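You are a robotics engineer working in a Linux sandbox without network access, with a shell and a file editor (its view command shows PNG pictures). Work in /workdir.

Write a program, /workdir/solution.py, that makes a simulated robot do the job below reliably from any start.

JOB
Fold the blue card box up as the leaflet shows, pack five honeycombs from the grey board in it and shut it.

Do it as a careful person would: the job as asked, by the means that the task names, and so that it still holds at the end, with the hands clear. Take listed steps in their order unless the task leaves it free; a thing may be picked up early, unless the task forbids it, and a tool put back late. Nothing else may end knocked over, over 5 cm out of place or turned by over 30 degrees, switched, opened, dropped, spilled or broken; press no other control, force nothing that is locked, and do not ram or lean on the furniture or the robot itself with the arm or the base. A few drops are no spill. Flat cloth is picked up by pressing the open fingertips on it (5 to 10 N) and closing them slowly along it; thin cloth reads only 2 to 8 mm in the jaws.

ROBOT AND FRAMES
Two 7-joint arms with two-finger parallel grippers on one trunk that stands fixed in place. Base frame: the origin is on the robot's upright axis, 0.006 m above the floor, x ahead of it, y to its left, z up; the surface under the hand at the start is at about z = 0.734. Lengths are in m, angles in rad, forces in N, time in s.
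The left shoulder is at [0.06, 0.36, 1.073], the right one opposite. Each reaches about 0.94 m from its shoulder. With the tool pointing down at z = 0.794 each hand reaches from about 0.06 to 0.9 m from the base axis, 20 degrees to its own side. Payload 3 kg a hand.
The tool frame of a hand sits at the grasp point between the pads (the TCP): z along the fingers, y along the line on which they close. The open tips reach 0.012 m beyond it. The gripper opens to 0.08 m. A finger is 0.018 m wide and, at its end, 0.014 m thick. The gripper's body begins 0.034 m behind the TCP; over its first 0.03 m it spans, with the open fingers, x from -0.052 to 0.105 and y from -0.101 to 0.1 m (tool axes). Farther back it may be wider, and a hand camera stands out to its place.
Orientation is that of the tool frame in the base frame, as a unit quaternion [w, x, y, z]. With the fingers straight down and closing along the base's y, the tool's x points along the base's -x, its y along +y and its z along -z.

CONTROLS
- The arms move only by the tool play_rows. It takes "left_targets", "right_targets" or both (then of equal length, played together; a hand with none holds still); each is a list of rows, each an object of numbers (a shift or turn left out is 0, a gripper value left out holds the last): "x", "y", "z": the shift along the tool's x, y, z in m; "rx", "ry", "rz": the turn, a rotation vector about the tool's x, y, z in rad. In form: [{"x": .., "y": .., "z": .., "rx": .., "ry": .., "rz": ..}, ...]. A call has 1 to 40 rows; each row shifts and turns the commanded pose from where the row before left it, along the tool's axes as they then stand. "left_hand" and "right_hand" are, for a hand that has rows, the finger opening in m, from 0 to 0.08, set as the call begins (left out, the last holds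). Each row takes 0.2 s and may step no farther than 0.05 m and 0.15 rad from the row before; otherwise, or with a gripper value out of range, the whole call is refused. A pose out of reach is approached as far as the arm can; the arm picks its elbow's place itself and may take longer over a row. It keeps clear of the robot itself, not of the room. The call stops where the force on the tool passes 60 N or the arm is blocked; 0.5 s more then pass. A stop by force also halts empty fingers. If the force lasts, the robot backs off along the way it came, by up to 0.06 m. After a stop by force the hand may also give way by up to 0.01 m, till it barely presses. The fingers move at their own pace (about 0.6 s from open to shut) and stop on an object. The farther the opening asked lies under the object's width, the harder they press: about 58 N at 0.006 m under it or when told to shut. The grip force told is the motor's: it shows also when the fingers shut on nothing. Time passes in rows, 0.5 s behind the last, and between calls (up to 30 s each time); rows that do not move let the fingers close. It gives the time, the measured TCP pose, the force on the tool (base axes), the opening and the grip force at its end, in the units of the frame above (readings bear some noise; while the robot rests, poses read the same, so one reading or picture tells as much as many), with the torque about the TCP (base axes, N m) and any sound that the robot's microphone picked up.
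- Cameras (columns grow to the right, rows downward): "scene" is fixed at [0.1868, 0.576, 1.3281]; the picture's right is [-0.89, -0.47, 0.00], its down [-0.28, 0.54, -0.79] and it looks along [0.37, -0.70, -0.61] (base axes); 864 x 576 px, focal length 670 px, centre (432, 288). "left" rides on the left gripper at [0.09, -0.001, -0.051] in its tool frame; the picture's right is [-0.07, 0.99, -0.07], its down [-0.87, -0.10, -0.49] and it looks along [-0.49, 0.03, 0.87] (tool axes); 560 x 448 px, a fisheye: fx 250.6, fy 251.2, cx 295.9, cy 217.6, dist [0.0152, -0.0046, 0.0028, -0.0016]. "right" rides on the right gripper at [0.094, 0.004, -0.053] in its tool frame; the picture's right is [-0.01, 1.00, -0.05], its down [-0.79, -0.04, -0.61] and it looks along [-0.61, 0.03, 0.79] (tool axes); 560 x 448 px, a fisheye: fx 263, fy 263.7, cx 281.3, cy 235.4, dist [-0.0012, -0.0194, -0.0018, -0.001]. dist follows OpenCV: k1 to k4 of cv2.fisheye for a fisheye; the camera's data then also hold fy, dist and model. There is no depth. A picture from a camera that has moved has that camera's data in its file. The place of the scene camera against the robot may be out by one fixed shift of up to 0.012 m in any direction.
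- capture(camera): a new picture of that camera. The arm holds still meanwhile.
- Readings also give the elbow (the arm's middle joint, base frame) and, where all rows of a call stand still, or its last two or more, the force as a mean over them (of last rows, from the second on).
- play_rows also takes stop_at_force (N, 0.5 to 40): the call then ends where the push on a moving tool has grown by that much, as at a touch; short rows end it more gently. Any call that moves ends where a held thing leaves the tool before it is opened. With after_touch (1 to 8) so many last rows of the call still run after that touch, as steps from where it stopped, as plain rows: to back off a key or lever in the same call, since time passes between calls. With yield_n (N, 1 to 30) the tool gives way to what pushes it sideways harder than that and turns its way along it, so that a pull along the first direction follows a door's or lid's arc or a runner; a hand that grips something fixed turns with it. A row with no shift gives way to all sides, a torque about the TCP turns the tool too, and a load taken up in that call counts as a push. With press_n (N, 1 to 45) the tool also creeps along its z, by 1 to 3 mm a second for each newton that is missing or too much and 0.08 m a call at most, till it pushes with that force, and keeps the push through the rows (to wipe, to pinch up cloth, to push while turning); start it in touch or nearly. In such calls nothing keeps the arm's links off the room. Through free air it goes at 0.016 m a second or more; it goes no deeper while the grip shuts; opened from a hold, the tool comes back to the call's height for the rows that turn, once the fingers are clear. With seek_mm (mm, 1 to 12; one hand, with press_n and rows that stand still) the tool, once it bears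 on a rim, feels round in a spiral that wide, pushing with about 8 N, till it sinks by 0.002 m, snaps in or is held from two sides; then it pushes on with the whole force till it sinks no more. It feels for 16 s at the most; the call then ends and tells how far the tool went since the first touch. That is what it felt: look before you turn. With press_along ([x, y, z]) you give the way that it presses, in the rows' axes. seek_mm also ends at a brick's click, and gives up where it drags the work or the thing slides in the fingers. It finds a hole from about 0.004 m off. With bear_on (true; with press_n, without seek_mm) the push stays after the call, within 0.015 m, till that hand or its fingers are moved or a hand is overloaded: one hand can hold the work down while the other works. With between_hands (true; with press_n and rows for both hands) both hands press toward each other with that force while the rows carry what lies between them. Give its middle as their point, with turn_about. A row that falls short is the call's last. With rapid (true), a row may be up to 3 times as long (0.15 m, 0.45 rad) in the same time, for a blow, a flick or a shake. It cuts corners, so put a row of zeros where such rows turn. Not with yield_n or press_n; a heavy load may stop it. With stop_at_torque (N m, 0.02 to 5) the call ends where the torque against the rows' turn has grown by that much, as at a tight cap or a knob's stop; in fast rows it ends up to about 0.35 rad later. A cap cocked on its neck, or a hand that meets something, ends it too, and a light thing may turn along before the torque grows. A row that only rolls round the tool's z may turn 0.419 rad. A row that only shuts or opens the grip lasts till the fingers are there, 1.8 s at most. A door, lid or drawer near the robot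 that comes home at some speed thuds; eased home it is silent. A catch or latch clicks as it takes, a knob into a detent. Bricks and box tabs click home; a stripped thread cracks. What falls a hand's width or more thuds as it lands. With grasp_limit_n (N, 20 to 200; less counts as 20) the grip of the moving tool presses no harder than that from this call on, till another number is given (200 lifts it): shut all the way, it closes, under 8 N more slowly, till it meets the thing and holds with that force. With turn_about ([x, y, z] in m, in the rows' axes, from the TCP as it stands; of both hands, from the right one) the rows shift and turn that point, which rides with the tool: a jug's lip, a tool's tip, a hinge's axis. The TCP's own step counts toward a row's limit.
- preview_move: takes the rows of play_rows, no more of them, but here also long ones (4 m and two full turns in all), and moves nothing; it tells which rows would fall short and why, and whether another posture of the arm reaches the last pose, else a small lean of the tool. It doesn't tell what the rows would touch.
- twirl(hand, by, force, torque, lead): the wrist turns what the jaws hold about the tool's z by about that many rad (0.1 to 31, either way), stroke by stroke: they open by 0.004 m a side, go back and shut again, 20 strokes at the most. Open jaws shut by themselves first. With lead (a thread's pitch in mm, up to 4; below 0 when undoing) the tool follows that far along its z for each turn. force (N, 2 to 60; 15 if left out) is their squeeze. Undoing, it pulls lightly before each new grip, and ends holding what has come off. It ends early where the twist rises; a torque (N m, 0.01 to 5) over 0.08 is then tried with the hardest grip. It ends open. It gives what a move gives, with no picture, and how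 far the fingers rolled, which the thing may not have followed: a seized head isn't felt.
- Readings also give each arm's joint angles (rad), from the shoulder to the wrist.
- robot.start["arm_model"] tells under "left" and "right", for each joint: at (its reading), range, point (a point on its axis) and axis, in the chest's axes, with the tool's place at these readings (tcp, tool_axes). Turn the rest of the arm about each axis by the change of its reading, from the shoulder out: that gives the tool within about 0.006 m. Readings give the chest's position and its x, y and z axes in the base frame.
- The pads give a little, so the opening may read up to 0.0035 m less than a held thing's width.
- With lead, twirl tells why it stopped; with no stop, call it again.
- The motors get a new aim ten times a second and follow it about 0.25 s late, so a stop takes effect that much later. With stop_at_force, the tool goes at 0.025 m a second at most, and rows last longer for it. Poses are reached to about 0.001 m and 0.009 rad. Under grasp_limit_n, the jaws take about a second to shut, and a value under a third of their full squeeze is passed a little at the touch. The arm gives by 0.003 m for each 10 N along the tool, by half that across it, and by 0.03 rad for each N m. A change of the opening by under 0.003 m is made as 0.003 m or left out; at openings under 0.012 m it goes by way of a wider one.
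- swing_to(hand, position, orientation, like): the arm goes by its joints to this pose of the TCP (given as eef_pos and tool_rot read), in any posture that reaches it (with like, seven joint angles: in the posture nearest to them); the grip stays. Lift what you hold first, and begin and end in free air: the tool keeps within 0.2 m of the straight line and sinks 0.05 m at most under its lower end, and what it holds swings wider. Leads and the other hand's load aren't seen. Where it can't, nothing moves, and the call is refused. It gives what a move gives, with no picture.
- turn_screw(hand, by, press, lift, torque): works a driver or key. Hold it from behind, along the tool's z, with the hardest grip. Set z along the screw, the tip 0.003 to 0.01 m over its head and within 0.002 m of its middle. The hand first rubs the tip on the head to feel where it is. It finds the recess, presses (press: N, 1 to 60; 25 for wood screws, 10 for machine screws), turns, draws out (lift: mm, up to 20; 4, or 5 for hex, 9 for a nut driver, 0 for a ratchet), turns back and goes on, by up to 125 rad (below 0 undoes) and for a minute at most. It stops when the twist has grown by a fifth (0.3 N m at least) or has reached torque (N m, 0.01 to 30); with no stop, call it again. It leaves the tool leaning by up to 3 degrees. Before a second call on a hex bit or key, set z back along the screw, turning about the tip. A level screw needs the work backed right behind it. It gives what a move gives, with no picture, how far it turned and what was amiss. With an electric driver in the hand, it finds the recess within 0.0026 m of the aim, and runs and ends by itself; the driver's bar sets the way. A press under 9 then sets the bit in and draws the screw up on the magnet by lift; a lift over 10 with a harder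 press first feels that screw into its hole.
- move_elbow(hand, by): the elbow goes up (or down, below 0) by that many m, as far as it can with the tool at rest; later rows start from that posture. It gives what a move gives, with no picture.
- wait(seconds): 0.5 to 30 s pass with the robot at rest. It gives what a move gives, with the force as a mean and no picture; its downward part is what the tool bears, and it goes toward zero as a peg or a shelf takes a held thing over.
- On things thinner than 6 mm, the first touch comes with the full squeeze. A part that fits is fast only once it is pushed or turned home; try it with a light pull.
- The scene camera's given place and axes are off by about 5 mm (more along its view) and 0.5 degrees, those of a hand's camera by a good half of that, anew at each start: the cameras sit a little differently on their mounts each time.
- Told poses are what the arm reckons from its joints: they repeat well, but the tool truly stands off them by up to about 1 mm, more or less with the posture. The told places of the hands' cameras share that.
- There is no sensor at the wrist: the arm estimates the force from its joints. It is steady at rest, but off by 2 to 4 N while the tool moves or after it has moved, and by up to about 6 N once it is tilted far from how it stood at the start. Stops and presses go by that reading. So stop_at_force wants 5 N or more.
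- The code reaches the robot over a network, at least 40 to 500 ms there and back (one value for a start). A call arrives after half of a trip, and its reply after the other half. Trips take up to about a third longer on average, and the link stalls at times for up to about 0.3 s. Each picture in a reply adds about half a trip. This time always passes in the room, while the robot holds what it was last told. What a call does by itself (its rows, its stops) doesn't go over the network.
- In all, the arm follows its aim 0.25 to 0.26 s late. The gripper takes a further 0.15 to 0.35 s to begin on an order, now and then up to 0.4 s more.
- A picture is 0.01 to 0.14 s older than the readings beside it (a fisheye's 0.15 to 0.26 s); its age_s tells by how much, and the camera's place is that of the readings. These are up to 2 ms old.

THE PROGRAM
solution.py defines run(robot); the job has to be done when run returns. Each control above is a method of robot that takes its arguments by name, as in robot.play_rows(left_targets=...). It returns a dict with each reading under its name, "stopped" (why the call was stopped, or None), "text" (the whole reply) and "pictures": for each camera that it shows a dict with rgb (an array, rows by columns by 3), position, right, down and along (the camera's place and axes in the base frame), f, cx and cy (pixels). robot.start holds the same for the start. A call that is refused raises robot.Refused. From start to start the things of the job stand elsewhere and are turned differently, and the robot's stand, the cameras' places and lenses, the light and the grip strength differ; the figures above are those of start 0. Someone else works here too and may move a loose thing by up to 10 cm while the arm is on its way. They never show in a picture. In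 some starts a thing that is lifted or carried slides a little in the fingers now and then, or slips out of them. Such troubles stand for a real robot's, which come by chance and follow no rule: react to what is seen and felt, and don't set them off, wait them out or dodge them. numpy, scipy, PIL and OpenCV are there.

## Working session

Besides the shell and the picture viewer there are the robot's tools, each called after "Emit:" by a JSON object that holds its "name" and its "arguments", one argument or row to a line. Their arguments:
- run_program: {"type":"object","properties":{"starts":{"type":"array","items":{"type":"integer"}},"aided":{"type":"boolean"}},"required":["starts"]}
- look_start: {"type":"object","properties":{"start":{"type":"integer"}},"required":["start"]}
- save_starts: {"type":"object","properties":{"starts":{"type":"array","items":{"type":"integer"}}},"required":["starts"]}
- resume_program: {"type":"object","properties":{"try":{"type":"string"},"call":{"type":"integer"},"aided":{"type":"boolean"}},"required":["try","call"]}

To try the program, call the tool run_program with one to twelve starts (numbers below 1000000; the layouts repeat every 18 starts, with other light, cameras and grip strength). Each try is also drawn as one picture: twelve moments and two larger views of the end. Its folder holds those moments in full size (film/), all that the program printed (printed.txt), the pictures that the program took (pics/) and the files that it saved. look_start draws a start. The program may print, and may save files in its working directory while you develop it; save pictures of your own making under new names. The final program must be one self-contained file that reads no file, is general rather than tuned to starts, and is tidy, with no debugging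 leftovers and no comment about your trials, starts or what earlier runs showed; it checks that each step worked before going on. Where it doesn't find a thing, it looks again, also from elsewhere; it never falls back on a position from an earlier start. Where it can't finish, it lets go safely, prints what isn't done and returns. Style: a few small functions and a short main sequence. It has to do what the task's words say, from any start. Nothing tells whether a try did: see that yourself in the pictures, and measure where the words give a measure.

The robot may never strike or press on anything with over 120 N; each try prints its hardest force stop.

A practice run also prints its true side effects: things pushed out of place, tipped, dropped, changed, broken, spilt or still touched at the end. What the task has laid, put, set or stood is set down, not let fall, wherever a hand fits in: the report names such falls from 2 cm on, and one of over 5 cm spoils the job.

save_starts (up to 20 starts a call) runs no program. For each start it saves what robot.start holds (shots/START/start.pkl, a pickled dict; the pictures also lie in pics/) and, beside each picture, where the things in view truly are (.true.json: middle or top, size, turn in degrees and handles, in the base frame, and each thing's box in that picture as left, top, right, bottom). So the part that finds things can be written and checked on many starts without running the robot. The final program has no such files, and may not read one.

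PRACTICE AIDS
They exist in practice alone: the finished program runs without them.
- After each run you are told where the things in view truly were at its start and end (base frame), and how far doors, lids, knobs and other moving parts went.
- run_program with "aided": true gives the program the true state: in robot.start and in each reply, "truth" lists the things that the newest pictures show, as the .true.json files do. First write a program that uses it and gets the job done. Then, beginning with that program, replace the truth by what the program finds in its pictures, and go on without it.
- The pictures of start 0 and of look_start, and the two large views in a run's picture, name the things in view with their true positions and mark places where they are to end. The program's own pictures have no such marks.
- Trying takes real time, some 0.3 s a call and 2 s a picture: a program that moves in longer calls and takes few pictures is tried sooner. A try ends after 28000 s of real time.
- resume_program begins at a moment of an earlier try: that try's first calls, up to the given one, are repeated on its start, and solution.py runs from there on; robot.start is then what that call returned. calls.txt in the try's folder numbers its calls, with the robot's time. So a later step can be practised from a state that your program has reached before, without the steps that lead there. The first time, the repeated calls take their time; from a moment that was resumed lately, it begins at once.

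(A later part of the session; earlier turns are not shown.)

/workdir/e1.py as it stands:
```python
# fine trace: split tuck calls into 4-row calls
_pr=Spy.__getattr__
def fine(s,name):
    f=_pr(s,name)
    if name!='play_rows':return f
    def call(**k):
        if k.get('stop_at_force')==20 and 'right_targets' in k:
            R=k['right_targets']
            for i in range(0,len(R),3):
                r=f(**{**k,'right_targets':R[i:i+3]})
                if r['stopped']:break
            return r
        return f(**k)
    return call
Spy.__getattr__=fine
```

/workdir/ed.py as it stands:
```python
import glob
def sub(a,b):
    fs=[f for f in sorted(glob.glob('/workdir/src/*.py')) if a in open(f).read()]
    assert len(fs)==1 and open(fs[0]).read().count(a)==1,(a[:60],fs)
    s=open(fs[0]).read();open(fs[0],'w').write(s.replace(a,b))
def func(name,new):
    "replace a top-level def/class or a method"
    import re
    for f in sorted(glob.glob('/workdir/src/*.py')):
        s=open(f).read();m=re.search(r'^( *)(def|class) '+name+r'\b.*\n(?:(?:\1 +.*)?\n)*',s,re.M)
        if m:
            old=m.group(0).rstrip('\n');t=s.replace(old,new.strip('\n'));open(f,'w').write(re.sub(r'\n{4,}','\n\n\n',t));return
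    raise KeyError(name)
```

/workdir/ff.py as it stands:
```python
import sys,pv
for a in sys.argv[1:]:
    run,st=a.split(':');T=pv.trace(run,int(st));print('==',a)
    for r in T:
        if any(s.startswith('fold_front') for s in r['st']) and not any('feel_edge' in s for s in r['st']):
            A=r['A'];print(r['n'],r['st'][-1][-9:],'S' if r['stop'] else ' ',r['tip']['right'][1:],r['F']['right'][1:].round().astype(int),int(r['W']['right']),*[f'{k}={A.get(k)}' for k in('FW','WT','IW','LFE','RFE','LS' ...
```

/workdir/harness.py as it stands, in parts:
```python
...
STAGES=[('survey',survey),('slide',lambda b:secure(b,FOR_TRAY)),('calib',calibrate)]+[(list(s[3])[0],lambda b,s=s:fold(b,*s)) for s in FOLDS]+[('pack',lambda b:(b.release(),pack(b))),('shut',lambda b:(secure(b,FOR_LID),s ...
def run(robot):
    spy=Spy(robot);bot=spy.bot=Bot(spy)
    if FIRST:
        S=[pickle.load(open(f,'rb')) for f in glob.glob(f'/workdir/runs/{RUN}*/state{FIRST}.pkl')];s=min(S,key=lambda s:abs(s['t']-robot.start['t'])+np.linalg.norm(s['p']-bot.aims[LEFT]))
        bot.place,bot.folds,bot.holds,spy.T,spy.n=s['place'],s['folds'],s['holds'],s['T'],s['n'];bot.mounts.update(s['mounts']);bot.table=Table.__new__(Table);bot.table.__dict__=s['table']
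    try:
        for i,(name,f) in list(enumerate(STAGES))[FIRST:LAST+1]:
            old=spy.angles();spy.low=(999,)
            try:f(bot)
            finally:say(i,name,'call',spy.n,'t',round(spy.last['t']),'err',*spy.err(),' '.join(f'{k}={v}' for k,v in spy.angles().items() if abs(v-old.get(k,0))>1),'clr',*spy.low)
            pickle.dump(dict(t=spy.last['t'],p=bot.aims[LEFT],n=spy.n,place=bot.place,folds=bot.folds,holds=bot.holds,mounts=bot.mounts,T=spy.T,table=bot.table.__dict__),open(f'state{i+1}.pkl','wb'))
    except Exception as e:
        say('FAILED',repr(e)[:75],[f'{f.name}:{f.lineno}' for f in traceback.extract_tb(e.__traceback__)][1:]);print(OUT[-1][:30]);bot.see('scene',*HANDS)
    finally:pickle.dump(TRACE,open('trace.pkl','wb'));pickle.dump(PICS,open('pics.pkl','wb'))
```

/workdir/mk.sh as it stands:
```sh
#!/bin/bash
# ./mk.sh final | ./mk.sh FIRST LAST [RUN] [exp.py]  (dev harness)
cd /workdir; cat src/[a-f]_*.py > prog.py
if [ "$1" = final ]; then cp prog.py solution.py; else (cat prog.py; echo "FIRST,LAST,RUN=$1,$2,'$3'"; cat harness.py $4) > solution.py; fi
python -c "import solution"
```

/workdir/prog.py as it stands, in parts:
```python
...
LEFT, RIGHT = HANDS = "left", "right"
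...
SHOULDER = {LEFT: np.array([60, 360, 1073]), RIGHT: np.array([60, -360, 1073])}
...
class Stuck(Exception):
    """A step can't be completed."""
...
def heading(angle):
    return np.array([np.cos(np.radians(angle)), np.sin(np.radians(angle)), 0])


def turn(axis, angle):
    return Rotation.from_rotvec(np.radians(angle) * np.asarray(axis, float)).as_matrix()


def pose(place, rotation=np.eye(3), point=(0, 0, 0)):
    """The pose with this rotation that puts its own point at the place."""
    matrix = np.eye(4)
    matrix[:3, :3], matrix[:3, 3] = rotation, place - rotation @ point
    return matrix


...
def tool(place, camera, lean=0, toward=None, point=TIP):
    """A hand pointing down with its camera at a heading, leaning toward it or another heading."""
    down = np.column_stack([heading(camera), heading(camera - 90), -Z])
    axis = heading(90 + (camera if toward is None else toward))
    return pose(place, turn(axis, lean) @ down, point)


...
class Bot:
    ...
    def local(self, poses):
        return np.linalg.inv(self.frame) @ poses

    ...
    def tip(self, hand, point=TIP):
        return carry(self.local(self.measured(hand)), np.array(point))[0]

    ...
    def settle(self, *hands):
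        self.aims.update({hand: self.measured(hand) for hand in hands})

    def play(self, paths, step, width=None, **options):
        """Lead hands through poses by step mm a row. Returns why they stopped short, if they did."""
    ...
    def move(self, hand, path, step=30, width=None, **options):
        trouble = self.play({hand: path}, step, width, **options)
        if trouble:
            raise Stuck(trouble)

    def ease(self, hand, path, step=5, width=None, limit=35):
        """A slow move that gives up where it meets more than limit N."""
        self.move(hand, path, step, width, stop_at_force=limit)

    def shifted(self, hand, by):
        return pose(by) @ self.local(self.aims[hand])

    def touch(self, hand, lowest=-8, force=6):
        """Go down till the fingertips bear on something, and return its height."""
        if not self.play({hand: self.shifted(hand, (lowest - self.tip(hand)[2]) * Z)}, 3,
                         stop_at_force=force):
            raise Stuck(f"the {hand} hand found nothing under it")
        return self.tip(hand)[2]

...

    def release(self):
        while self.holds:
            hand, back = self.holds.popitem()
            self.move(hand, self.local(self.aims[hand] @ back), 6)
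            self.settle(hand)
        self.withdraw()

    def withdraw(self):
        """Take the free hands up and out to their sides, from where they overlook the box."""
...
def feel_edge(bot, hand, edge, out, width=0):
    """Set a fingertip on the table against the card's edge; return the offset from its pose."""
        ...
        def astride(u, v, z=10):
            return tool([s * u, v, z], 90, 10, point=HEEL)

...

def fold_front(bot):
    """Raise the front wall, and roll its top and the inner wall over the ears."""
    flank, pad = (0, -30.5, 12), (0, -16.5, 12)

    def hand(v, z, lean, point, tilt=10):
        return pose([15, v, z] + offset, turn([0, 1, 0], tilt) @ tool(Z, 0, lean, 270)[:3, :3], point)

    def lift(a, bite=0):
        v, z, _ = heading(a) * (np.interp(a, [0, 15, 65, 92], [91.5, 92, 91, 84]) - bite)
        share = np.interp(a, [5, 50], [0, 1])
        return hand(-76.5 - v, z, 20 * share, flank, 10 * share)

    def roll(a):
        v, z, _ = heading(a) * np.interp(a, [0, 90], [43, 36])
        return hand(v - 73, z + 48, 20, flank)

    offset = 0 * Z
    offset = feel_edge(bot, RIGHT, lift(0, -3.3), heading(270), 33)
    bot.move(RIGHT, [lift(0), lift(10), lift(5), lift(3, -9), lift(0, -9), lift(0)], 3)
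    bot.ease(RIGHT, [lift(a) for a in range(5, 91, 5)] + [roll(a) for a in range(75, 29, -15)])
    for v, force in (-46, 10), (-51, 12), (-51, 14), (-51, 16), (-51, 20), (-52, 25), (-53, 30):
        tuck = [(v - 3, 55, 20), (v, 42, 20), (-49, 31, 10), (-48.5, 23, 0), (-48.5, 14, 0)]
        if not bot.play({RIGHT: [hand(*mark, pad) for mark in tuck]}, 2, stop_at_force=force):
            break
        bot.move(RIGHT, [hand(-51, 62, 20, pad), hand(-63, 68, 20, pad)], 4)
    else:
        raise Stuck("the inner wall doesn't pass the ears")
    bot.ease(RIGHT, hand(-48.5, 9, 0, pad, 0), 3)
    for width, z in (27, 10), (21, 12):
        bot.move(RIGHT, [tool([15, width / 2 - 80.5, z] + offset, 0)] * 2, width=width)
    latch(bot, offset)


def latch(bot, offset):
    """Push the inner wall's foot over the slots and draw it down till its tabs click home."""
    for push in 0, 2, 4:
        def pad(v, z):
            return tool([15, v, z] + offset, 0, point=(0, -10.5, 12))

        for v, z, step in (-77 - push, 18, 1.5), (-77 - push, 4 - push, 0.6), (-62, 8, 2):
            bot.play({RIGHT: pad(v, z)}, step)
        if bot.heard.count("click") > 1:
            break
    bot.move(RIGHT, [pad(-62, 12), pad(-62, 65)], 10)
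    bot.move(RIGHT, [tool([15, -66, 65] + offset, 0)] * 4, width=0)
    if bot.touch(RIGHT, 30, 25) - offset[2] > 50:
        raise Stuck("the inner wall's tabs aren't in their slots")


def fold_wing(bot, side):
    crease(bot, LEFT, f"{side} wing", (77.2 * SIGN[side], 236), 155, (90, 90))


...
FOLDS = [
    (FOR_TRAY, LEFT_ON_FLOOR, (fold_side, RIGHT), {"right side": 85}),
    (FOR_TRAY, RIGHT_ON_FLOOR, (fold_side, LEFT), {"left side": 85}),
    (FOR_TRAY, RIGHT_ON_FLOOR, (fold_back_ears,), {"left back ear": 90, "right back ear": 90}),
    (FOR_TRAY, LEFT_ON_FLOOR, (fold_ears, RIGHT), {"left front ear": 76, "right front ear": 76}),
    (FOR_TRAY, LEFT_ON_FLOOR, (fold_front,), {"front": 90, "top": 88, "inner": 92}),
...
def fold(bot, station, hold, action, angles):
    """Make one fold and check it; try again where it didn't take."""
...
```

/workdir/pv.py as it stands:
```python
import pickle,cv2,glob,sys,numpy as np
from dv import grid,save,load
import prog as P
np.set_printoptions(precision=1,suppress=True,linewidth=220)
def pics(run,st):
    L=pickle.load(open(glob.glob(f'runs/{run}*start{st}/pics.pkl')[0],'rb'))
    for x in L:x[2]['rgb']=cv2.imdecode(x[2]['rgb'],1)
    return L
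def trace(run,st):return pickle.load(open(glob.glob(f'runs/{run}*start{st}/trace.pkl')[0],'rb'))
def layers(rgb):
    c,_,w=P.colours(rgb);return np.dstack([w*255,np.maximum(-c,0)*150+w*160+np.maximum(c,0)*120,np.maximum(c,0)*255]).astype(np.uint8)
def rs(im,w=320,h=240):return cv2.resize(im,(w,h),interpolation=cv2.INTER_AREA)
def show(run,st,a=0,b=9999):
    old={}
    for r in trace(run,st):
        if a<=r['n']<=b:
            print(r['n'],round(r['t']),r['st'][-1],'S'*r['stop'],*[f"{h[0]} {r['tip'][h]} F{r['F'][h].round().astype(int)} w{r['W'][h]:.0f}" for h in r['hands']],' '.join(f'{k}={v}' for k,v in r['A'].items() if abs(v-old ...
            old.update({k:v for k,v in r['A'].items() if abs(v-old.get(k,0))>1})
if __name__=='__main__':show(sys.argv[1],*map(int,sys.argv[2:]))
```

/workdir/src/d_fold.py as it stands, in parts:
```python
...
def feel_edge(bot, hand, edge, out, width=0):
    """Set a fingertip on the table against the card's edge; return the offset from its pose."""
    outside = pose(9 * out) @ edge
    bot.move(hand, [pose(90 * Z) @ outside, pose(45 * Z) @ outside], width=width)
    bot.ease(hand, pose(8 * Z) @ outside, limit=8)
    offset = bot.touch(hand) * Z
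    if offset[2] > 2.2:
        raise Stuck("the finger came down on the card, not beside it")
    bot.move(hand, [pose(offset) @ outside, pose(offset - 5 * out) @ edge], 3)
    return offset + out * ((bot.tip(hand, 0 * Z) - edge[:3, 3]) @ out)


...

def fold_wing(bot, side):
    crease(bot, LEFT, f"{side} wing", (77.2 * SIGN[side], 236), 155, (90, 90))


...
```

```bash
cd /workdir && python - <<'E'
from ed import *
func('hold','''
    def press(self, hand, force, seconds, **options):
        """Push down, slanting toward the shoulder since the arm gives outward. Returns the way back."""
        back = (SHOULDER[hand] - self.aims[hand][:3, 3]) * [1, 1, 0]
        way = self.aims[hand][:3, :3].T @ (0.29 * back / np.linalg.norm(back) - 0.96 * Z)
        self.move(hand, [self.shifted(hand, 0 * Z)] * 5 * seconds, press_n=force,
                  press_along=way.tolist(), **options)
        self.settle(hand)
        return pose(-way * force / 2.2)

    def relax(self, hand, back):
        self.move(hand, self.local(self.aims[hand] @ back), 6)
        self.settle(hand)

    def hold(self, hand, grip, force, width):
        """Pin the card to the table."""
        self.move(hand, [pose(90 * Z) @ grip, pose(60 * Z) @ grip], width=width)
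        if self.touch(hand) > 8:
            raise Stuck(f"the {hand} hand came down on a wall")
        self.holds[hand] = self.press(hand, force, 1, bear_on=True)
''')
func('release','''
    def release(self):
        while self.holds:
            self.relax(*self.holds.popitem())
        self.withdraw()
''')
sub("""    for v, force in (-46, 10), (-51, 12), (-51, 14), (-51, 16), (-51, 20), (-52, 25), (-53, 30):
        tuck = [(v - 3, 55, 20), (v, 42, 20), (-49, 31, 10), (-48.5, 23, 0), (-48.5, 14, 0)]
        if not bot.play({RIGHT: [hand(*mark, pad) for mark in tuck]}, 2, stop_at_force=force):
            break
        bot.move(RIGHT, [hand(-51, 62, 20, pad), hand(-63, 68, 20, pad)], 4)
""","""    for v in -50, -52, -48:
        astride(33, 26, 20, 14)
        bot.relax(RIGHT, bot.press(RIGHT, 35, 7, bear_on=True))
        astride(14, 23, 33)
        tuck = [(v - 4, 58, 25), (v, 42, 20), (-49, 31, 10), (-48.5, 23, 0), (-48.5, 14, 0)]
        if not bot.play({RIGHT: [hand(*mark, pad) for mark in tuck]}, 2, stop_at_force=20):
            break
""")
sub("""    offset = 0 * Z
    offset = feel""","""    def astride(*widths):
        for width in widths:
            bot.move(RIGHT, [hand(-78, 43, 30, (0, width / 2, 12))] * 2, 5, width)

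    offset = 0 * Z
    offset = feel""")
E
sed -i "s/key=lambda s:abs(s\['t'\]-robot.start\['t'\])+np.linalg.norm(s\['p'\]-bot.aims\[LEFT\]))/key=lambda s:min(abs(s['t']-robot.start['t']),5)*4+np.linalg.norm(s['p']-bot.aims[LEFT]))/" harness.py
./mk.sh 7 15 050 e1.py
```

```text
(no output)
```

Emit:
{"name": "resume_program", "arguments": {
  "try": "050_start8",
  "call": 134,
  "aided": true
}}

```text
start 8: the program ran to its end; ended at 463 s after 46 calls; force stops 0; side effects: cake box is still touched; cake box inner is still touched; cake box left side is still touched; picture: runs/054_start8/film.png
truly, at the start (base frame, m): blue card box middle [0.67, 0.211, 0.746], turned -18.0 degrees; honeycomb middle [0.703, -0.108, 0.771], turned 71.0 degrees; blue card box inside top [0.671, 0.212, 0.747], turned -18.0 degrees; honeycomb middle [0.628, -0.212, 0.771], turned 5.0 degrees; honeycomb middle [0.622, -0.143, 0.771], turned -43.0 degrees; honeycomb middle [0.65, -0.095, 0.771], turned 71.0 degrees; honeycomb middle [0.562, -0.17, 0.771], turned -12.0 degrees; blue card box left side middle [0.571, 0.242, 0.746], turned to 0.0 degrees (shut 90.0, open 0.0); blue card box front wall middle [0.64, 0.116, 0.746], turned to -0.0 degrees (shut 90.0, open 0.0); blue card box left front ear middle [0.54, 0.145, 0.746], turned to -0.0 degrees (shut 90.0, open 0.0); blue card box wall top middle [0.632, 0.091, 0.746], turned to -0.0 degrees (shut 90.0, open 0.0); blue card box inner wall middle [0.624, 0.067, 0.746], turned to 0.0 degrees (shut 90.0, open 0.0); blue card box left back ear middle [0.601, 0.336, 0.746], turned to 0.0 degrees (shut 90.0, open 0.0); blue card box back wall middle [0.7, 0.305, 0.746], turned to -0.0 degrees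 (shut 90.0, open 0.0); blue card box right side middle [0.769, 0.179, 0.746], turned to 0.0 degrees (shut 90.0, open 0.0); blue card box right front ear middle [0.738, 0.082, 0.746], turned to -0.0 degrees (shut 90.0, open 0.0)
truly, at the end (base frame, m): blue card box middle [0.552, 0.13, 0.746], turned -43.0 degrees; honeycomb middle [0.703, -0.108, 0.771], turned 71.0 degrees; blue card box inside top [0.553, 0.132, 0.747], turned -43.0 degrees; honeycomb middle [0.628, -0.212, 0.771], turned 5.0 degrees; honeycomb middle [0.622, -0.143, 0.771], turned -43.0 degrees; honeycomb middle [0.65, -0.095, 0.771], turned 71.0 degrees; honeycomb middle [0.562, -0.17, 0.771], turned -12.0 degrees; blue card box left back ear middle [0.56, 0.224, 0.769], turned to 87.4 degrees (shut 90.0, open 0.0); blue card box inner wall middle [0.499, 0.074, 0.792], turned to 78.5 degrees (shut 90.0, open 0.0); blue card box right front ear middle [0.541, 0.038, 0.77], turned to 86.1 degrees (shut 90.0, open 0.0); blue card box wall top middle [0.484, 0.057, 0.788], turned to 40.1 degrees (shut 90.0, open 0.0); blue card box front wall middle [0.492, 0.065, 0.765], turned to 58.1 degrees (shut 90.0, open 0.0); blue card box left side middle [0.491, 0.186, 0.769], turned to 87.3 degrees (shut 90.0, open 0.0); blue card box back wall middle [0.619, 0.204, 0.746], turned to 0.0 degrees (shut 90.0, open 0.0); blue card box right side middle [0.612, 0.075, 0.769], turned to 87.3 degrees (shut 90.0, open 0.0); blue card box right back ear middle [0.643, 0.146, 0.769], turned to 90.3 degrees (shut 90.0, open 0.0)
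truly, parts that move: blue card box left side turns from 90 (shut) to 0 (open) degrees: 0 at the start, 0 to 87.9 on the way, 87.3 at the end; blue card box front wall turns from 90 (shut) to 0 (open) degrees: -0 at the start, -0 to 96.8 on the way, 58.1 at the end; blue card box left front ear turns from 90 (shut) to 0 (open) degrees: -0 at the start, -0 to 127.9 on the way, 86.1 at the end; blue card box wall top turns from 90 (shut) to 0 (open) degrees: -0 at the start, -0 to 78.5 on the way, 40.1 at the end; blue card box inner wall turns from 90 (shut) to 0 (open) degrees: 0 at the start, 0 to 118.3 on the way, 78.5 at the end; blue card box left back ear turns from 90 (shut) to 0 (open) degrees: 0 at the start, 0 to 87.8 on the way, 87.4 at the end; blue card box back wall turns from 90 (shut) to 0 (open) degrees: -0 at the start, -0 to 0.2 on the way, 0 at the end; blue card box right side turns from 90 (shut) to 0 (open) degrees: 0 at the start, 0 to 88 on the way, 87.3 at the end
FAILED Stuck("the inner wall's
```

```bash
cd /workdir && grep -v "held thing" runs/054_start8/dev.txt | cut -c1-170; python ff.py 054:8 | sed 's/ RS=.*//'
```

```text
7 front call 177 t 462 err [-3.3 -3.9 -0.7] -3.2 LS=87 FW=58 LFE=86 WT=40 IW=78 RS=87 RFE=86 clr 11 l7 hand 177
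FAILED Stuck("the inner wall's tabs aren't in their slots") ['<lambda>:921', 'fold:857', 'fold_front:657', 'latch:673']
== 054:8
141 front:643   [-199.5   -0.3] [-12   4] 30 FW=1 WT=1 IW=1 LFE=76 RFE=76 LS=81
142 front:644   [-85.5  71.4] [-4  1] 32 FW=94 WT=12 IW=10 LFE=109 RFE=107 LS=77
143 front:644   [-65.   57.8] [-6  3] 32 FW=97 WT=43 IW=12 LFE=128 RFE=124 LS=77
144 tride:639   [-61.3  52.4] [-2  8] 32 FW=95 WT=50 IW=11 LFE=118 RFE=115 LS=76
145 tride:639   [-63.6  51.8] [1 8] 26 FW=94 WT=52 IW=11 LFE=111 RFE=112 LS=77
146 tride:639   [-65.8  51.3] [1 9] 20 FW=94 WT=55 IW=9 LFE=110 RFE=111 LS=78
147 tride:639   [-68.2  50.8] [ 3 13] 15 FW=93 WT=56 IW=6 LFE=108 RFE=108 LS=79
148 press:372   [-71.8  46.1] [ 0 36] 16 FW=88 WT=78 IW=5 LFE=105 RFE=105 LS=85
149 relax:378   [-69.5  48.1] [-2  6] 15 FW=91 WT=72 IW=4 LFE=106 RFE=102 LS=84
150 tride:639   [-69.6  48.1] [-1 11] 15 FW=91 WT=72 IW=4 LFE=106 RFE=102 LS=84
151 tride:639   [-66.4  48. ] [-5  7] 23 FW=91 WT=69 IW=7 LFE=102 RFE=100 LS=84
152 tride:639   [-62.1  48.5] [-4  3] 33 FW=91 WT=68 IW=7 LFE=101 RFE=98 LS=84
153 front:650   [-66.9  49.2] [1 5] 33 FW=87 WT=71 IW=8 LFE=97 RFE=94 LS=84
154 front:650   [-65.2  47.1] [ 0 13] 33 FW=89 WT=70 IW=14 LFE=99 RFE=96 LS=85
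155 front:650   [-63.7  44.1] [-1 16] 33 FW=91 WT=66 IW=25 LFE=101 RFE=97 LS=85
156 front:650   [-63.7  40.3] [-3 19] 33 FW=91 WT=55 IW=51 LFE=99 RFE=98 LS=85
157 front:650   [-63.3  28.9] [3 7] 33 FW=87 WT=58 IW=74 LFE=89 RFE=89 LS=85
158 front:650   [-62.4  24. ] [3 6] 33 FW=87 WT=58 IW=81 LFE=89 RFE=89 LS=86
159 front:650   [-62.2  19. ] [1 8] 33 FW=88 WT=58 IW=87 LFE=89 RFE=89 LS=86
160 front:650   [-62.3  12.2] [4 3] 33 FW=88 WT=57 IW=90 LFE=89 RFE=89 LS=86
161 front:654   [-61.9   8.3] [4 7] 33 FW=88 WT=56 IW=89 LFE=89 RFE=89 LS=86
162 front:656   [-64.4   7.4] [2 3] 28 FW=88 WT=54 IW=98 LFE=89 RFE=89 LS=86
163 front:656   [-68.1   7. ] [ 4 -3] 21 FW=89 WT=55 IW=107 LFE=90 RFE=90 LS=87
164 latch:667 S [-68.6   8.1] [ 3 -2] 22 FW=89 WT=56 IW=107 LFE=90 RFE=90 LS=87
165 latch:667   [-82.3  17.6] [11 -4] 22 FW=90 WT=61 IW=118 LFE=90 RFE=90 LS=88
166 latch:667   [-82.8   7.4] [8 7] 22 FW=90 WT=62 IW=117 LFE=90 RFE=90 LS=88
167 latch:667   [-71.6   7.3] [-5  1] 21 FW=89 WT=60 IW=105 LFE=90 RFE=90 LS=87
168 latch:667   [-84.   16.2] [14 -5] 23 FW=90 WT=62 IW=118 LFE=90 RFE=90 LS=88
169 latch:667   [-84.    4.4] [6 6] 22 FW=90 WT=62 IW=117 LFE=90 RFE=90 LS=88
170 latch:667   [-71.8   6.8] [-10   2] 21 FW=89 WT=60 IW=103 LFE=90 RFE=90 LS=87
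171 latch:667   [-85.9  16.8] [17 -6] 23 FW=90 WT=62 IW=117 LFE=90 RFE=90 LS=88
172 latch:667   [-85.7   4. ] [9 9] 21 FW=90 WT=64 IW=116 LFE=90 RFE=90 LS=88
173 latch:667   [-73.9   5. ] [-11   1] 22 FW=89 WT=62 IW=102 LFE=90 RFE=90 LS=87
174 latch:670 S [-70.4  62.3] [-1 -1] 21 FW=53 WT=44 IW=70 LFE=85 RFE=85 LS=87
175 latch:670   [-70.1  64.9] [ 0 -1] 21 FW=53 WT=44 IW=70 LFE=85 RFE=85 LS=87
176 latch:671   [-64.   64.8] [0 0] 0 FW=53 WT=44 IW=70 LFE=85 RFE=85 LS=87
177 touch:354 S [-58.3  50. ] [1 3] 0 FW=58 WT=40 IW=78 LFE=86 RFE=86 LS=87
```

```bash
cd /workdir && cat e1.py > e3.py && echo "STAGES[7]=('front',lambda b:(b.release(),fold(b,*FOLDS[4])))" >> e3.py && ./mk.sh 7 15 050 e3.py
```

```text
(no output)
```

Emit:
{"name": "resume_program", "arguments": {
  "try": "050_start8",
  "call": 134,
  "aided": true
}}

```text
start 8: the program ran to its end; ended at 594 s after 112 calls; force stops 3, the hardest at 64 N; side effects: cake box is still touched; cake box inner is still touched; picture: runs/055_start8/film.png
truly, at the start (base frame, m): blue card box middle [0.67, 0.211, 0.746], turned -18.0 degrees; honeycomb middle [0.703, -0.108, 0.771], turned 71.0 degrees; blue card box inside top [0.671, 0.212, 0.747], turned -18.0 degrees; honeycomb middle [0.628, -0.212, 0.771], turned 5.0 degrees; honeycomb middle [0.622, -0.143, 0.771], turned -43.0 degrees; honeycomb middle [0.65, -0.095, 0.771], turned 71.0 degrees; honeycomb middle [0.562, -0.17, 0.771], turned -12.0 degrees; blue card box left side middle [0.571, 0.242, 0.746], turned to 0.0 degrees (shut 90.0, open 0.0); blue card box front wall middle [0.64, 0.116, 0.746], turned to -0.0 degrees (shut 90.0, open 0.0); blue card box left front ear middle [0.54, 0.145, 0.746], turned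 to -0.0 degrees (shut 90.0, open 0.0); blue card box wall top middle [0.632, 0.091, 0.746], turned to -0.0 degrees (shut 90.0, open 0.0); blue card box inner wall middle [0.624, 0.067, 0.746], turned to 0.0 degrees (shut 90.0, open 0.0); blue card box left back ear middle [0.601, 0.336, 0.746], turned to 0.0 degrees (shut 90.0, open 0.0); blue card box back wall middle [0.7, 0.305, 0.746], turned to -0.0 degrees (shut 90.0, open 0.0); blue card box right side middle [0.769, 0.179, 0.746], turned to 0.0 degrees (shut 90.0, open 0.0); blue card box right front ear middle [0.738, 0.082, 0.746], turned to -0.0 degrees (shut 90.0, open 0.0)
truly, at the end (base frame, m): blue card box middle [0.555, 0.133, 0.746], turned -42.0 degrees; honeycomb middle [0.703, -0.108, 0.771], turned 71.0 degrees; blue card box inside top [0.556, 0.134, 0.747], turned -42.0 degrees; honeycomb middle [0.628, -0.212, 0.771], turned 5.0 degrees; honeycomb middle [0.622, -0.143, 0.771], turned -43.0 degrees; honeycomb middle [0.65, -0.095, 0.771], turned 71.0 degrees; blue card box inner wall middle [0.5, 0.073, 0.79], turned to 50.0 degrees (shut 90.0, open 0.0); blue card box left back ear middle [0.563, 0.226, 0.768], turned to 87.6 degrees (shut 90.0, open 0.0); blue card box right front ear middle [0.544, 0.042, 0.769], turned to 86.7 degrees (shut 90.0, open 0.0); blue card box wall top middle [0.484, 0.056, 0.783], turned to 70.3 degrees (shut 90.0, open 0.0); blue card box front wall middle [0.493, 0.065, 0.763], turned to 49.2 degrees (shut 90.0, open 0.0); blue card box back wall middle [0.621, 0.206, 0.746], turned to -0.0 degrees (shut 90.0, open 0.0); blue card box left side middle [0.494, 0.188, 0.769], turned to 89.6 degrees (shut 90.0, open 0.0); blue card box right side middle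 [0.615, 0.078, 0.769], turned to 89.6 degrees (shut 90.0, open 0.0); blue card box right back ear middle [0.645, 0.149, 0.768], turned to 90.2 degrees (shut 90.0, open 0.0); blue card box lid middle [0.685, 0.276, 0.746], turned to 0.0 degrees (shut 90.0, open 0.0)
truly, parts that move: blue card box left side turns from 90 (shut) to 0 (open) degrees: 0 at the start, 0 to 90.9 on the way, 89.6 at the end; blue card box front wall turns from 90 (shut) to 0 (open) degrees: -0 at the start, -0 to 98.4 on the way, 49.2 at the end; blue card box left front ear turns from 90 (shut) to 0 (open) degrees: -0 at the start, -0 to 131.3 on the way, 86.7 at the end; blue card box wall top turns from 90 (shut) to 0 (open) degrees: -0 at the start, -0 to 98.4 on the way, 70.3 at the end; blue card box inner wall turns from 90 (shut) to 0 (open) degrees: 0 at the start, -0.2 to 86 on the way, 50 at the end; blue card box left back ear turns from 90 (shut) to 0 (open) degrees: 0 at the start, 0 to 87.8 on the way, 87.6 at the end; blue card box back wall turns from 90 (shut) to 0 (open) degrees: -0 at the start, -0 to 0.1 on the way, -0 at the end; blue card box right side turns from 90 (shut) to 0 (open) degrees: 0 at the start, 0 to 90.8 on the way, 89.6 at the end
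FAILED Stuck("the inner wall d
```

```bash
cd /workdir && grep -v "held thing" runs/055_start8/dev.txt | cut -c1-170; python ff.py 055:8 | sed 's/ RS=.*//' | tail -n +4
```

```text
   gauge False 187 [45, 88, 92]
  ! 211 fold_front:650 {'stopped': 'stopped in row 3 (right hand): the force on the tool passed its limit at 60 N (the readings are from after the stop); the commande'}
  ! 227 fold_front:650 {'stopped': 'stopped in row 3 (right hand): the force on the tool passed its limit at 61 N (the readings are from after the stop); the commande'}
  ! 243 fold_front:650 {'stopped': 'stopped in row 2 (right hand): the force on the tool passed its limit at 64 N (the readings are from after the stop); the commande'}
7 front call 243 t 593 err [-1.7  5.3 -0.7] -0.5 LS=89 FW=50 LFE=87 WT=70 IW=49 RS=89 RFE=87 clr 10 l7 hand 183
FAILED Stuck("the inner wall doesn't pass the ears") ['<lambda>:951', 'fold:857', 'fold_front:653']
151 front:644   [-65.4  57.9] [-6  3] 32 FW=98 WT=40 IW=12 LFE=131 RFE=133 LS=74
152 tride:639   [-61.6  52.4] [-2  7] 33 FW=98 WT=45 IW=12 LFE=127 RFE=126 LS=74
153 tride:639   [-63.7  52.2] [2 9] 26 FW=95 WT=49 IW=11 LFE=114 RFE=114 LS=75
154 tride:639   [-66.1  51.6] [ 2 11] 20 FW=95 WT=50 IW=9 LFE=113 RFE=113 LS=75
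155 tride:639   [-68.6  50.8] [ 3 12] 15 FW=94 WT=53 IW=6 LFE=111 RFE=111 LS=76
156 press:372   [-72.   42.8] [ 5 35] 17 FW=90 WT=94 IW=0 LFE=107 RFE=108 LS=90
157 relax:378   [-70.5  44.1] [-2  6] 15 FW=90 WT=92 IW=2 LFE=90 RFE=96 LS=90
158 tride:639   [-70.2  46.1] [-4  3] 15 FW=90 WT=83 IW=2 LFE=90 RFE=90 LS=90
159 tride:639   [-66.6  47.4] [-3  2] 23 FW=90 WT=75 IW=3 LFE=90 RFE=90 LS=90
160 tride:639   [-62.2  49.5] [-4  3] 33 FW=90 WT=70 IW=3 LFE=90 RFE=90 LS=89
161 front:650   [-67.3  50. ] [2 4] 33 FW=85 WT=76 IW=4 LFE=89 RFE=89 LS=89
162 front:650   [-66.3  44.9] [-1  4] 33 FW=85 WT=86 IW=5 LFE=89 RFE=89 LS=89
163 front:650   [-64.2  40. ] [0 7] 33 FW=87 WT=92 IW=8 LFE=90 RFE=91 LS=89
164 front:650   [-63.5  36.2] [0 8] 33 FW=90 WT=97 IW=12 LFE=92 RFE=93 LS=90
165 front:650   [-63.   31.3] [ 0 10] 33 FW=90 WT=98 IW=22 LFE=90 RFE=91 LS=90
166 front:650   [-62.9  25.4] [2 8] 33 FW=90 WT=98 IW=35 LFE=90 RFE=90 LS=90
167 front:650   [-62.1  20.1] [2 6] 33 FW=90 WT=98 IW=42 LFE=90 RFE=90 LS=90
168 front:650   [-62.8  13.8] [1 6] 33 FW=90 WT=98 IW=49 LFE=90 RFE=90 LS=90
169 front:654   [-61.4  11.4] [1 9] 33 FW=90 WT=98 IW=48 LFE=90 RFE=90 LS=90
170 front:656   [-64.2  11.2] [3 6] 26 FW=90 WT=98 IW=56 LFE=90 RFE=90 LS=90
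171 front:656   [-66.1  11.5] [9 3] 23 FW=89 WT=96 IW=61 LFE=90 RFE=90 LS=90
172 latch:667   [-77.6  20.4] [24  1] 24 FW=89 WT=96 IW=63 LFE=90 RFE=90 LS=90
173 latch:667   [-76.5  16.3] [17 23] 23 FW=89 WT=95 IW=64 LFE=90 RFE=90 LS=90
174 latch:667   [-73.4  11.3] [-17  15] 23 FW=89 WT=94 IW=66 LFE=90 RFE=90 LS=90
175 latch:667   [-79.1  18. ] [26 -2] 24 FW=89 WT=93 IW=67 LFE=90 RFE=90 LS=90
176 latch:667   [-77.9  12.6] [18 22] 23 FW=88 WT=90 IW=71 LFE=90 RFE=90 LS=90
177 latch:667   [-74.9   9.5] [-24  15] 22 FW=90 WT=86 IW=75 LFE=90 RFE=90 LS=90
178 latch:667   [-82.3  17.7] [24 -5] 24 FW=88 WT=85 IW=80 LFE=90 RFE=90 LS=90
179 latch:667   [-81.2   9.4] [18 20] 23 FW=88 WT=81 IW=85 LFE=90 RFE=90 LS=90
180 latch:667 S [-79.    4.2] [3 1] 20 FW=88 WT=81 IW=86 LFE=90 RFE=90 LS=90
181 latch:667   [-75.5   5.3] [-17   0] 21 FW=89 WT=80 IW=86 LFE=90 RFE=90 LS=90
182 latch:670   [-70.6  64.9] [0 0] 21 FW=53 WT=58 IW=50 LFE=86 RFE=85 LS=88
183 latch:671   [-63.7  64.7] [-1  1] 0 FW=53 WT=58 IW=50 LFE=86 RFE=85 LS=88
184 touch:354 S [-62.2  49. ] [-1  6] 0 FW=54 WT=58 IW=63 LFE=87 RFE=87 LS=90
194 front:643   [-193.5   -0.1] [-2  0] 33 FW=53 WT=57 IW=50 LFE=86 RFE=85 LS=88
195 front:644   [-83.   72.3] [0 2] 33 FW=53 WT=57 IW=50 LFE=86 RFE=84 LS=88
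196 front:644   [-62.1  59.1] [-2  4] 33 FW=53 WT=61 IW=50 LFE=86 RFE=85 LS=88
197 tride:639   [-60.2  58.5] [-5 20] 32 FW=56 WT=74 IW=44 LFE=88 RFE=88 LS=90
198 tride:639   [-62.5  56.9] [-3 19] 25 FW=57 WT=76 IW=43 LFE=88 RFE=88 LS=90
199 tride:639   [-65.1  55.8] [ 2 17] 18 FW=58 WT=76 IW=42 LFE=88 RFE=88 LS=90
200 tride:639   [-67.   54.4] [ 2 18] 13 FW=58 WT=76 IW=42 LFE=88 RFE=88 LS=90
201 press:372   [-69.6  52.2] [ 0 36] 11 FW=55 WT=82 IW=36 LFE=88 RFE=88 LS=90
202 relax:378   [-67.9  55.2] [-8 11] 14 FW=56 WT=78 IW=40 LFE=89 RFE=89 LS=90
203 tride:639   [-67.7  53.5] [-8 23] 13 FW=56 WT=79 IW=40 LFE=89 RFE=90 LS=90
204 tride:639   [-64.   55.4] [-8 24] 22 FW=56 WT=79 IW=39 LFE=90 RFE=90 LS=90
205 tride:639   [-59.6  57.6] [-10  26] 32 FW=56 WT=80 IW=38 LFE=88 RFE=88 LS=90
206 front:650   [-62.4  55.8] [ 0 19] 32 FW=51 WT=80 IW=39 LFE=88 RFE=88 LS=90
207 front:650   [-62.   54.5] [-7 30] 32 FW=51 WT=80 IW=39 LFE=88 RFE=88 LS=90
208 front:650   [-61.6  53.5] [-10  39] 32 FW=50 WT=83 IW=36 LFE=88 RFE=88 LS=90
209 front:650   [-60.9  52.1] [-14  46] 33 FW=50 WT=85 IW=33 LFE=88 RFE=88 LS=91
210 front:650   [-59.9  50.4] [-14  52] 33 FW=50 WT=86 IW=33 LFE=91 RFE=91 LS=91
211 front:650 S [-57.   50.6] [2 8] 33 FW=54 WT=69 IW=50 LFE=87 RFE=87 LS=89
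212 tride:639   [-60.7  57.5] [-1 22] 32 FW=53 WT=77 IW=42 LFE=88 RFE=88 LS=90
213 tride:639   [-63.3  55.8] [ 0 22] 25 FW=53 WT=78 IW=41 LFE=88 RFE=88 LS=90
214 tride:639   [-67.3  54. ] [-4 23] 19 FW=51 WT=80 IW=40 LFE=89 RFE=89 LS=90
215 tride:639   [-69.5  52.6] [-6 24] 13 FW=51 WT=80 IW=40 LFE=88 RFE=88 LS=90
216 press:372   [-71.6  51.5] [-5 37] 12 FW=48 WT=85 IW=34 LFE=88 RFE=88 LS=91
217 relax:378   [-68.6  54.4] [-10  11] 14 FW=52 WT=80 IW=40 LFE=90 RFE=91 LS=90
218 tride:639   [-68.1  52.6] [-14  24] 14 FW=52 WT=80 IW=40 LFE=92 RFE=92 LS=90
219 tride:639   [-64.5  54.9] [-15  25] 23 FW=51 WT=80 IW=39 LFE=90 RFE=90 LS=90
220 tride:639   [-61.1  57. ] [-14  23] 33 FW=50 WT=81 IW=39 LFE=90 RFE=90 LS=90
221 front:650   [-62.   55.4] [-2 19] 32 FW=48 WT=81 IW=39 LFE=88 RFE=88 LS=90
222 front:650   [-64.1  53.8] [-6 24] 32 FW=44 WT=82 IW=40 LFE=87 RFE=87 LS=91
223 front:650   [-63.7  52.6] [-10  33] 32 FW=44 WT=85 IW=37 LFE=87 RFE=87 LS=91
224 front:650   [-63.2  51.7] [-14  44] 33 FW=43 WT=88 IW=33 LFE=88 RFE=88 LS=91
225 front:650   [-61.8  49.8] [-18  50] 34 FW=44 WT=88 IW=33 LFE=92 RFE=92 LS=91
226 front:650   [-59.9  47.1] [-20  56] 35 FW=44 WT=88 IW=33 LFE=99 RFE=99 LS=91
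227 front:650 S [-58.7  48.1] [-3  8] 33 FW=48 WT=73 IW=49 LFE=88 RFE=90 LS=90
228 tride:639   [-61.8  56.5] [-8 20] 32 FW=48 WT=80 IW=40 LFE=98 RFE=98 LS=90
229 tride:639   [-64.3  55.1] [-6 22] 25 FW=49 WT=80 IW=40 LFE=96 RFE=96 LS=90
230 tride:639   [-66.6  53.7] [-6 21] 19 FW=49 WT=81 IW=39 LFE=95 RFE=96 LS=90
231 tride:639   [-68.6  52.3] [-5 22] 13 FW=50 WT=81 IW=39 LFE=94 RFE=96 LS=90
232 press:372   [-70.8  51. ] [-7 38] 12 FW=46 WT=87 IW=33 LFE=88 RFE=88 LS=91
233 relax:378   [-66.9  54. ] [-8 10] 14 FW=50 WT=80 IW=40 LFE=90 RFE=91 LS=90
234 tride:639   [-66.8  52.3] [-8 21] 13 FW=50 WT=80 IW=40 LFE=90 RFE=91 LS=90
235 tride:639   [-64.   54.6] [-8 21] 22 FW=49 WT=80 IW=40 LFE=88 RFE=88 LS=90
236 tride:639   [-60.5  56.4] [-11  21] 33 FW=47 WT=81 IW=40 LFE=88 RFE=88 LS=91
237 front:650   [-60.3  54.7] [-3 19] 32 FW=46 WT=81 IW=40 LFE=87 RFE=87 LS=91
238 front:650   [-59.9  53.5] [-9 30] 32 FW=46 WT=81 IW=40 LFE=87 RFE=87 LS=91
239 front:650   [-59.2  52.5] [-14  40] 33 FW=46 WT=85 IW=36 LFE=88 RFE=88 LS=91
240 front:650   [-58.6  50.9] [-14  47] 33 FW=46 WT=86 IW=35 LFE=89 RFE=89 LS=91
241 front:650   [-57.5  47.8] [-11  55] 34 FW=46 WT=85 IW=36 LFE=91 RFE=91 LS=91
242 front:650   [-56.6  45.4] [-13  59] 35 FW=46 WT=85 IW=36 LFE=94 RFE=94 LS=91
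243 front:650 S [-54.6  48.3] [ 1 12] 33 FW=50 WT=70 IW=49 LFE=87 RFE=87 LS=89
```

```bash
cd /workdir && python - <<'E'
from ed import *
func('fold_front','''
def fold_front(bot):
    """Raise the front wall, crease its top onto the ears, and tuck the inner wall in behind them."""
    flank, pad = (0, -30.5, 12), (0, -16.5, 12)

    def hand(v, z, lean, point, tilt=10):
        return pose([15, v, z] + offset, turn([0, 1, 0], tilt) @ tool(Z, 0, lean, 270)[:3, :3], point)

    def lift(a, bite=0):
        v, z, _ = heading(a) * (np.interp(a, [0, 15, 65, 92], [91.5, 92, 91, 84]) - bite)
        share = np.interp(a, [5, 50], [0, 1])
        return hand(-76.5 - v, z, 20 * share, flank, 10 * share)

    def roll(a):
        v, z, _ = heading(a) * np.interp(a, [0, 90], [43, 36])
        return hand(v - 73, z + 48, 20, flank)

    def astride(*widths):
        for width in widths:
            bot.move(RIGHT, [hand(-78, min(43, 60 - width / 2), 30, (0, width / 2, 12))] * 2, 5, width)

    offset = 0 * Z
    offset = feel_edge(bot, RIGHT, lift(0, -3.3), heading(270), 33)
    bot.move(RIGHT, [lift(0), lift(10), lift(5), lift(3, -9), lift(0, -9), lift(0)], 3)
    bot.ease(RIGHT, [lift(a) for a in range(5, 91, 5)] + [roll(a) for a in range(75, 29, -15)])
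    astride(33, 26, 20, 14)
    back = bot.press(RIGHT, 35, 7)
    if bot.tip(RIGHT)[2] < 30:
        raise Stuck("the front wall slipped off the finger")
    bot.relax(RIGHT, back)
    astride(14, 23, 33)
    tuck = (-54, 58, 25), (-50, 42, 20), (-49, 31, 10), (-48.5, 23, 0), (-48.5, 14, 0)
    for _ in range(3):
        bot.ease(RIGHT, [hand(*mark, pad) for mark in tuck] + [hand(-49.5, 4, 0, pad, 0)], 2, limit=30)
        if latch(bot, offset):
            return
        bot.move(RIGHT, [hand(-125, z, 30, (0, 30, 12)) for z in (70, 28)], 15, 60)
        bot.ease(RIGHT, hand(-79, 30, 30, (0, 30, 12)))
        astride(50, 41, 33)
    raise Stuck("the inner wall's tabs aren't in their slots")
''')
func('latch','''
def latch(bot, offset):
    """Pinch the inner wall's foot over the slots, draw it down into them, and feel if it stays."""
    def pad(v, z):
        return tool([15, v, z] + offset, 0, point=(0, -10.5, 12))

    for width, z in (27, 5), (21, 6), (13, 8):
        bot.move(RIGHT, [tool([15, width / 2 - 80, z] + offset, 0)] * 2, width=width)
    for push in 0, 2, 4:
        for v, z, step in (-77 - push, 15, 1.5), (-77 - push, 4 - push, 0.6), (-63, 7, 2):
            bot.play({RIGHT: pad(v, z)}, step, 21)
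        if bot.heard.count("click") > 1:
            break
    bot.move(RIGHT, [pad(-62, 12), pad(-62, 65)], 10)
    bot.move(RIGHT, [tool([15, -66, 65] + offset, 0)] * 4, width=0)
    bot.touch(RIGHT, 30, 25)
    bot.move(RIGHT, [tool([15, v, 65] + offset, 0) for v in (-66, -101)], 10)
    return not bot.play({RIGHT: tool([15, -101, 33] + offset, 0)}, 3, stop_at_force=6)
''')
sub("def press(self, hand, force, seconds, **options):","def press(self, hand, force, seconds):")
sub("press_along=way.tolist(), **options)","bear_on=True, press_along=way.tolist())")
sub("self.press(hand, force, 1, bear_on=True)","self.press(hand, force, 1)")
E
```

```text
(no output)
```

```bash
cd /workdir && python - <<'E'
from ed import *
s=open('src/d_fold.py').read()
a=s.index('    offset = feel_edge(bot, RIGHT, lift');b=s.index('def latch')
s=s[:a]+'''    if bot.folds.get("inner"):  # creased already, but sprung open
        bot.move(RIGHT, [hand(-125, z, 30, (0, 30, 12)) for z in (90, 60)], width=60)
        bot.ease(RIGHT, [hand(v, 30, 30, (0, 30, 12)) for v in (-125, -79)])
        astride(50, 41, 33)
    else:
        offset = feel_edge(bot, RIGHT, lift(0, -3.3), heading(270), 33)
        bot.move(RIGHT, [lift(0), lift(10), lift(5), lift(3, -9), lift(0, -9), lift(0)], 3)
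        bot.ease(RIGHT, [lift(a) for a in range(5, 91, 5)] + [roll(a) for a in range(75, 29, -15)])
        astride(33, 26, 20, 14)
        bot.relax(RIGHT, bot.press(RIGHT, 35, 7))
        if bot.tip(RIGHT)[2] < 35:
            raise Stuck("the front wall slipped off the finger")
        astride(14, 23, 33)
    tuck = (-54, 58, 25), (-50, 42, 20), (-49, 31, 10), (-48.5, 23, 0), (-48.5, 14, 0)
    bot.ease(RIGHT, [hand(*mark, pad) for mark in tuck] + [hand(-49.5, 4, 0, pad, 0)], 2, limit=30)
    latch(bot, offset)


'''+s[b:]
a=s.index('    bot.move(RIGHT, [tool([15, v, 65] + offset, 0) for v in (-66');b=s.index('def fold_wing')
s=s[:a]+'\n\n'+s[b:]
open('src/d_fold.py','w').write(s)
sub("""    return offset + out * ((bot.tip(hand, 0 * Z) - edge[:3, 3]) @ out)""","""    beyond = (bot.tip(hand, 0 * Z) - edge[:3, 3]) @ out
    return offset + out * beyond * (beyond > -4)""")
E
cat > e3.py <<'E'
def exp(b):
    b.robot.n=144;fold(b,*FOLDS[4])
STAGES[7]=('front',exp)
E
python pv.py 055 8 138 147 | cut -c1-70; ./mk.sh 7 15 050 e3.py
```

```text
140 363 hold:383  l [-33.5  46.2  62.6] F[ 0 -1  1] w34 LBE=88 LS=81 R
141 368 touch:354 S l [-34.2  47.5   4.6] F[-2  0  2] w34  e
142 370 press:372  l [-34.4  47.3   4.1] F[ 4  3 33] w34  e
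145 375 feel_edge:556  r [  15.1 -210.5   44.5] F[0 0 1] w33  e
146 378 feel_edge:557  r [  15.  -210.7    7.6] F[ 0 -1  1] w33  e
147 379 touch:354 S r [  15.3 -211.    -0.3] F[1 0 2] w33  e
```

Emit:
{"name": "resume_program", "arguments": {
  "try": "055_start8",
  "call": 144,
  "aided": true
}}

```text
start 8: the program ran to its end; ended at 943 s after 232 calls; force stops 0; side effects: hex cake is still touched; picture: runs/056_start8/film.png
truly, at the start (base frame, m): blue card box middle [0.67, 0.211, 0.746], turned -18.0 degrees; honeycomb middle [0.703, -0.108, 0.771], turned 71.0 degrees; blue card box inside top [0.671, 0.212, 0.747], turned -18.0 degrees; honeycomb middle [0.628, -0.212, 0.771], turned 5.0 degrees; honeycomb middle [0.622, -0.143, 0.771], turned -43.0 degrees; honeycomb middle [0.65, -0.095, 0.771], turned 71.0 degrees; honeycomb middle [0.562, -0.17, 0.771], turned -12.0 degrees; blue card box left side middle [0.571, 0.242, 0.746], turned to 0.0 degrees (shut 90.0, open 0.0); blue card box front wall middle [0.64, 0.116, 0.746], turned to -0.0 degrees (shut 90.0, open 0.0); blue card box left front ear middle [0.54, 0.145, 0.746], turned to -0.0 degrees (shut 90.0, open 0.0); blue card box wall top middle [0.632, 0.091, 0.746], turned to -0.0 degrees (shut 90.0, open 0.0); blue card box inner wall middle [0.624, 0.067, 0.746], turned to 0.0 degrees (shut 90.0, open 0.0); blue card box left back ear middle [0.601, 0.336, 0.746], turned to 0.0 degrees (shut 90.0, open 0.0); blue card box back wall middle [0.7, 0.305, 0.746], turned to -0.0 degrees (shut 90.0, open 0.0); blue card box right side middle [0.769, 0.179, 0.746], turned to 0.0 degrees (shut 90.0, open 0.0); blue card box right front ear middle [0.738, 0.082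, 0.746], turned to -0.0 degrees (shut 90.0, open 0.0)
truly, at the end (base frame, m): blue card box middle [0.566, 0.085, 0.746], turned -9.0 degrees; honeycomb middle [0.568, 0.076, 0.756], turned -9.0 degrees; blue card box inside top [0.567, 0.087, 0.747], turned -9.0 degrees; honeycomb middle [0.566, 0.075, 0.772], turned -11.0 degrees; honeycomb middle [0.567, 0.081, 0.789], turned 171.0 degrees; honeycomb middle [0.628, -0.212, 0.771], turned 5.0 degrees; honeycomb middle [0.703, -0.108, 0.771], turned 71.0 degrees; blue card box wall top middle [0.555, 0.013, 0.791], turned to 87.2 degrees (shut 90.0, open 0.0); blue card box inner wall middle [0.555, 0.016, 0.769], turned to 91.9 degrees (shut 90.0, open 0.0); blue card box lid flap middle [0.602, 0.306, 0.88], turned to 53.9 degrees (shut 90.0, open 0.0); blue card box front wall middle [0.554, 0.009, 0.769], turned to 89.4 degrees (shut 90.0, open 0.0); blue card box right side middle [0.647, 0.072, 0.769], turned to 89.9 degrees (shut 90.0, open 0.0); blue card box left side middle [0.485, 0.098, 0.769], turned to 89.0 degrees (shut 90.0, open 0.0); blue card box left front ear middle [0.502, 0.021, 0.769], turned to 89.6 degrees (shut 90.0, open 0.0); blue card box right back ear middle [0.633, 0.149, 0.768], turned to 90.1 degrees (shut 90.0, open 0.0); blue card box left back ear middle [0.522, 0.167, 0.769], turned to 87.8 degrees (shut 90.0, open 0.0)
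truly, parts that move: blue card box left side turns from 90 (shut) to 0 (open) degrees: 0 at the start, 0 to 90.7 on the way, 89 at the end; blue card box front wall turns from 90 (shut) to 0 (open) degrees: -0 at the start, -0 to 98.6 on the way, 89.4 at the end; blue card box left front ear turns from 90 (shut) to 0 (open) degrees: -0 at the start, -0 to 132.5 on the way, 89.6 at the end; blue card box wall top turns from 90 (shut) to 0 (open) degrees: -0 at the start, -0 to 97.9 on the way, 87.2 at the end; blue card box inner wall turns from 90 (shut) to 0 (open) degrees: 0 at the start, 0 to 109.7 on the way, 91.9 at the end; blue card box left back ear turns from 90 (shut) to 0 (open) degrees: 0 at the start, 0 to 88.9 on the way, 87.8 at the end; blue card box back wall turns from 90 (shut) to 0 (open) degrees: -0 at the start, -0.2 to 38.1 on the way, 38 at the end; blue card box right side turns from 90 (shut) to 0 (open) degrees: 0 at the start, 0 to 90.6 on the way, 89.9 at the end
FAILED Stuck("stopped in row 7
```

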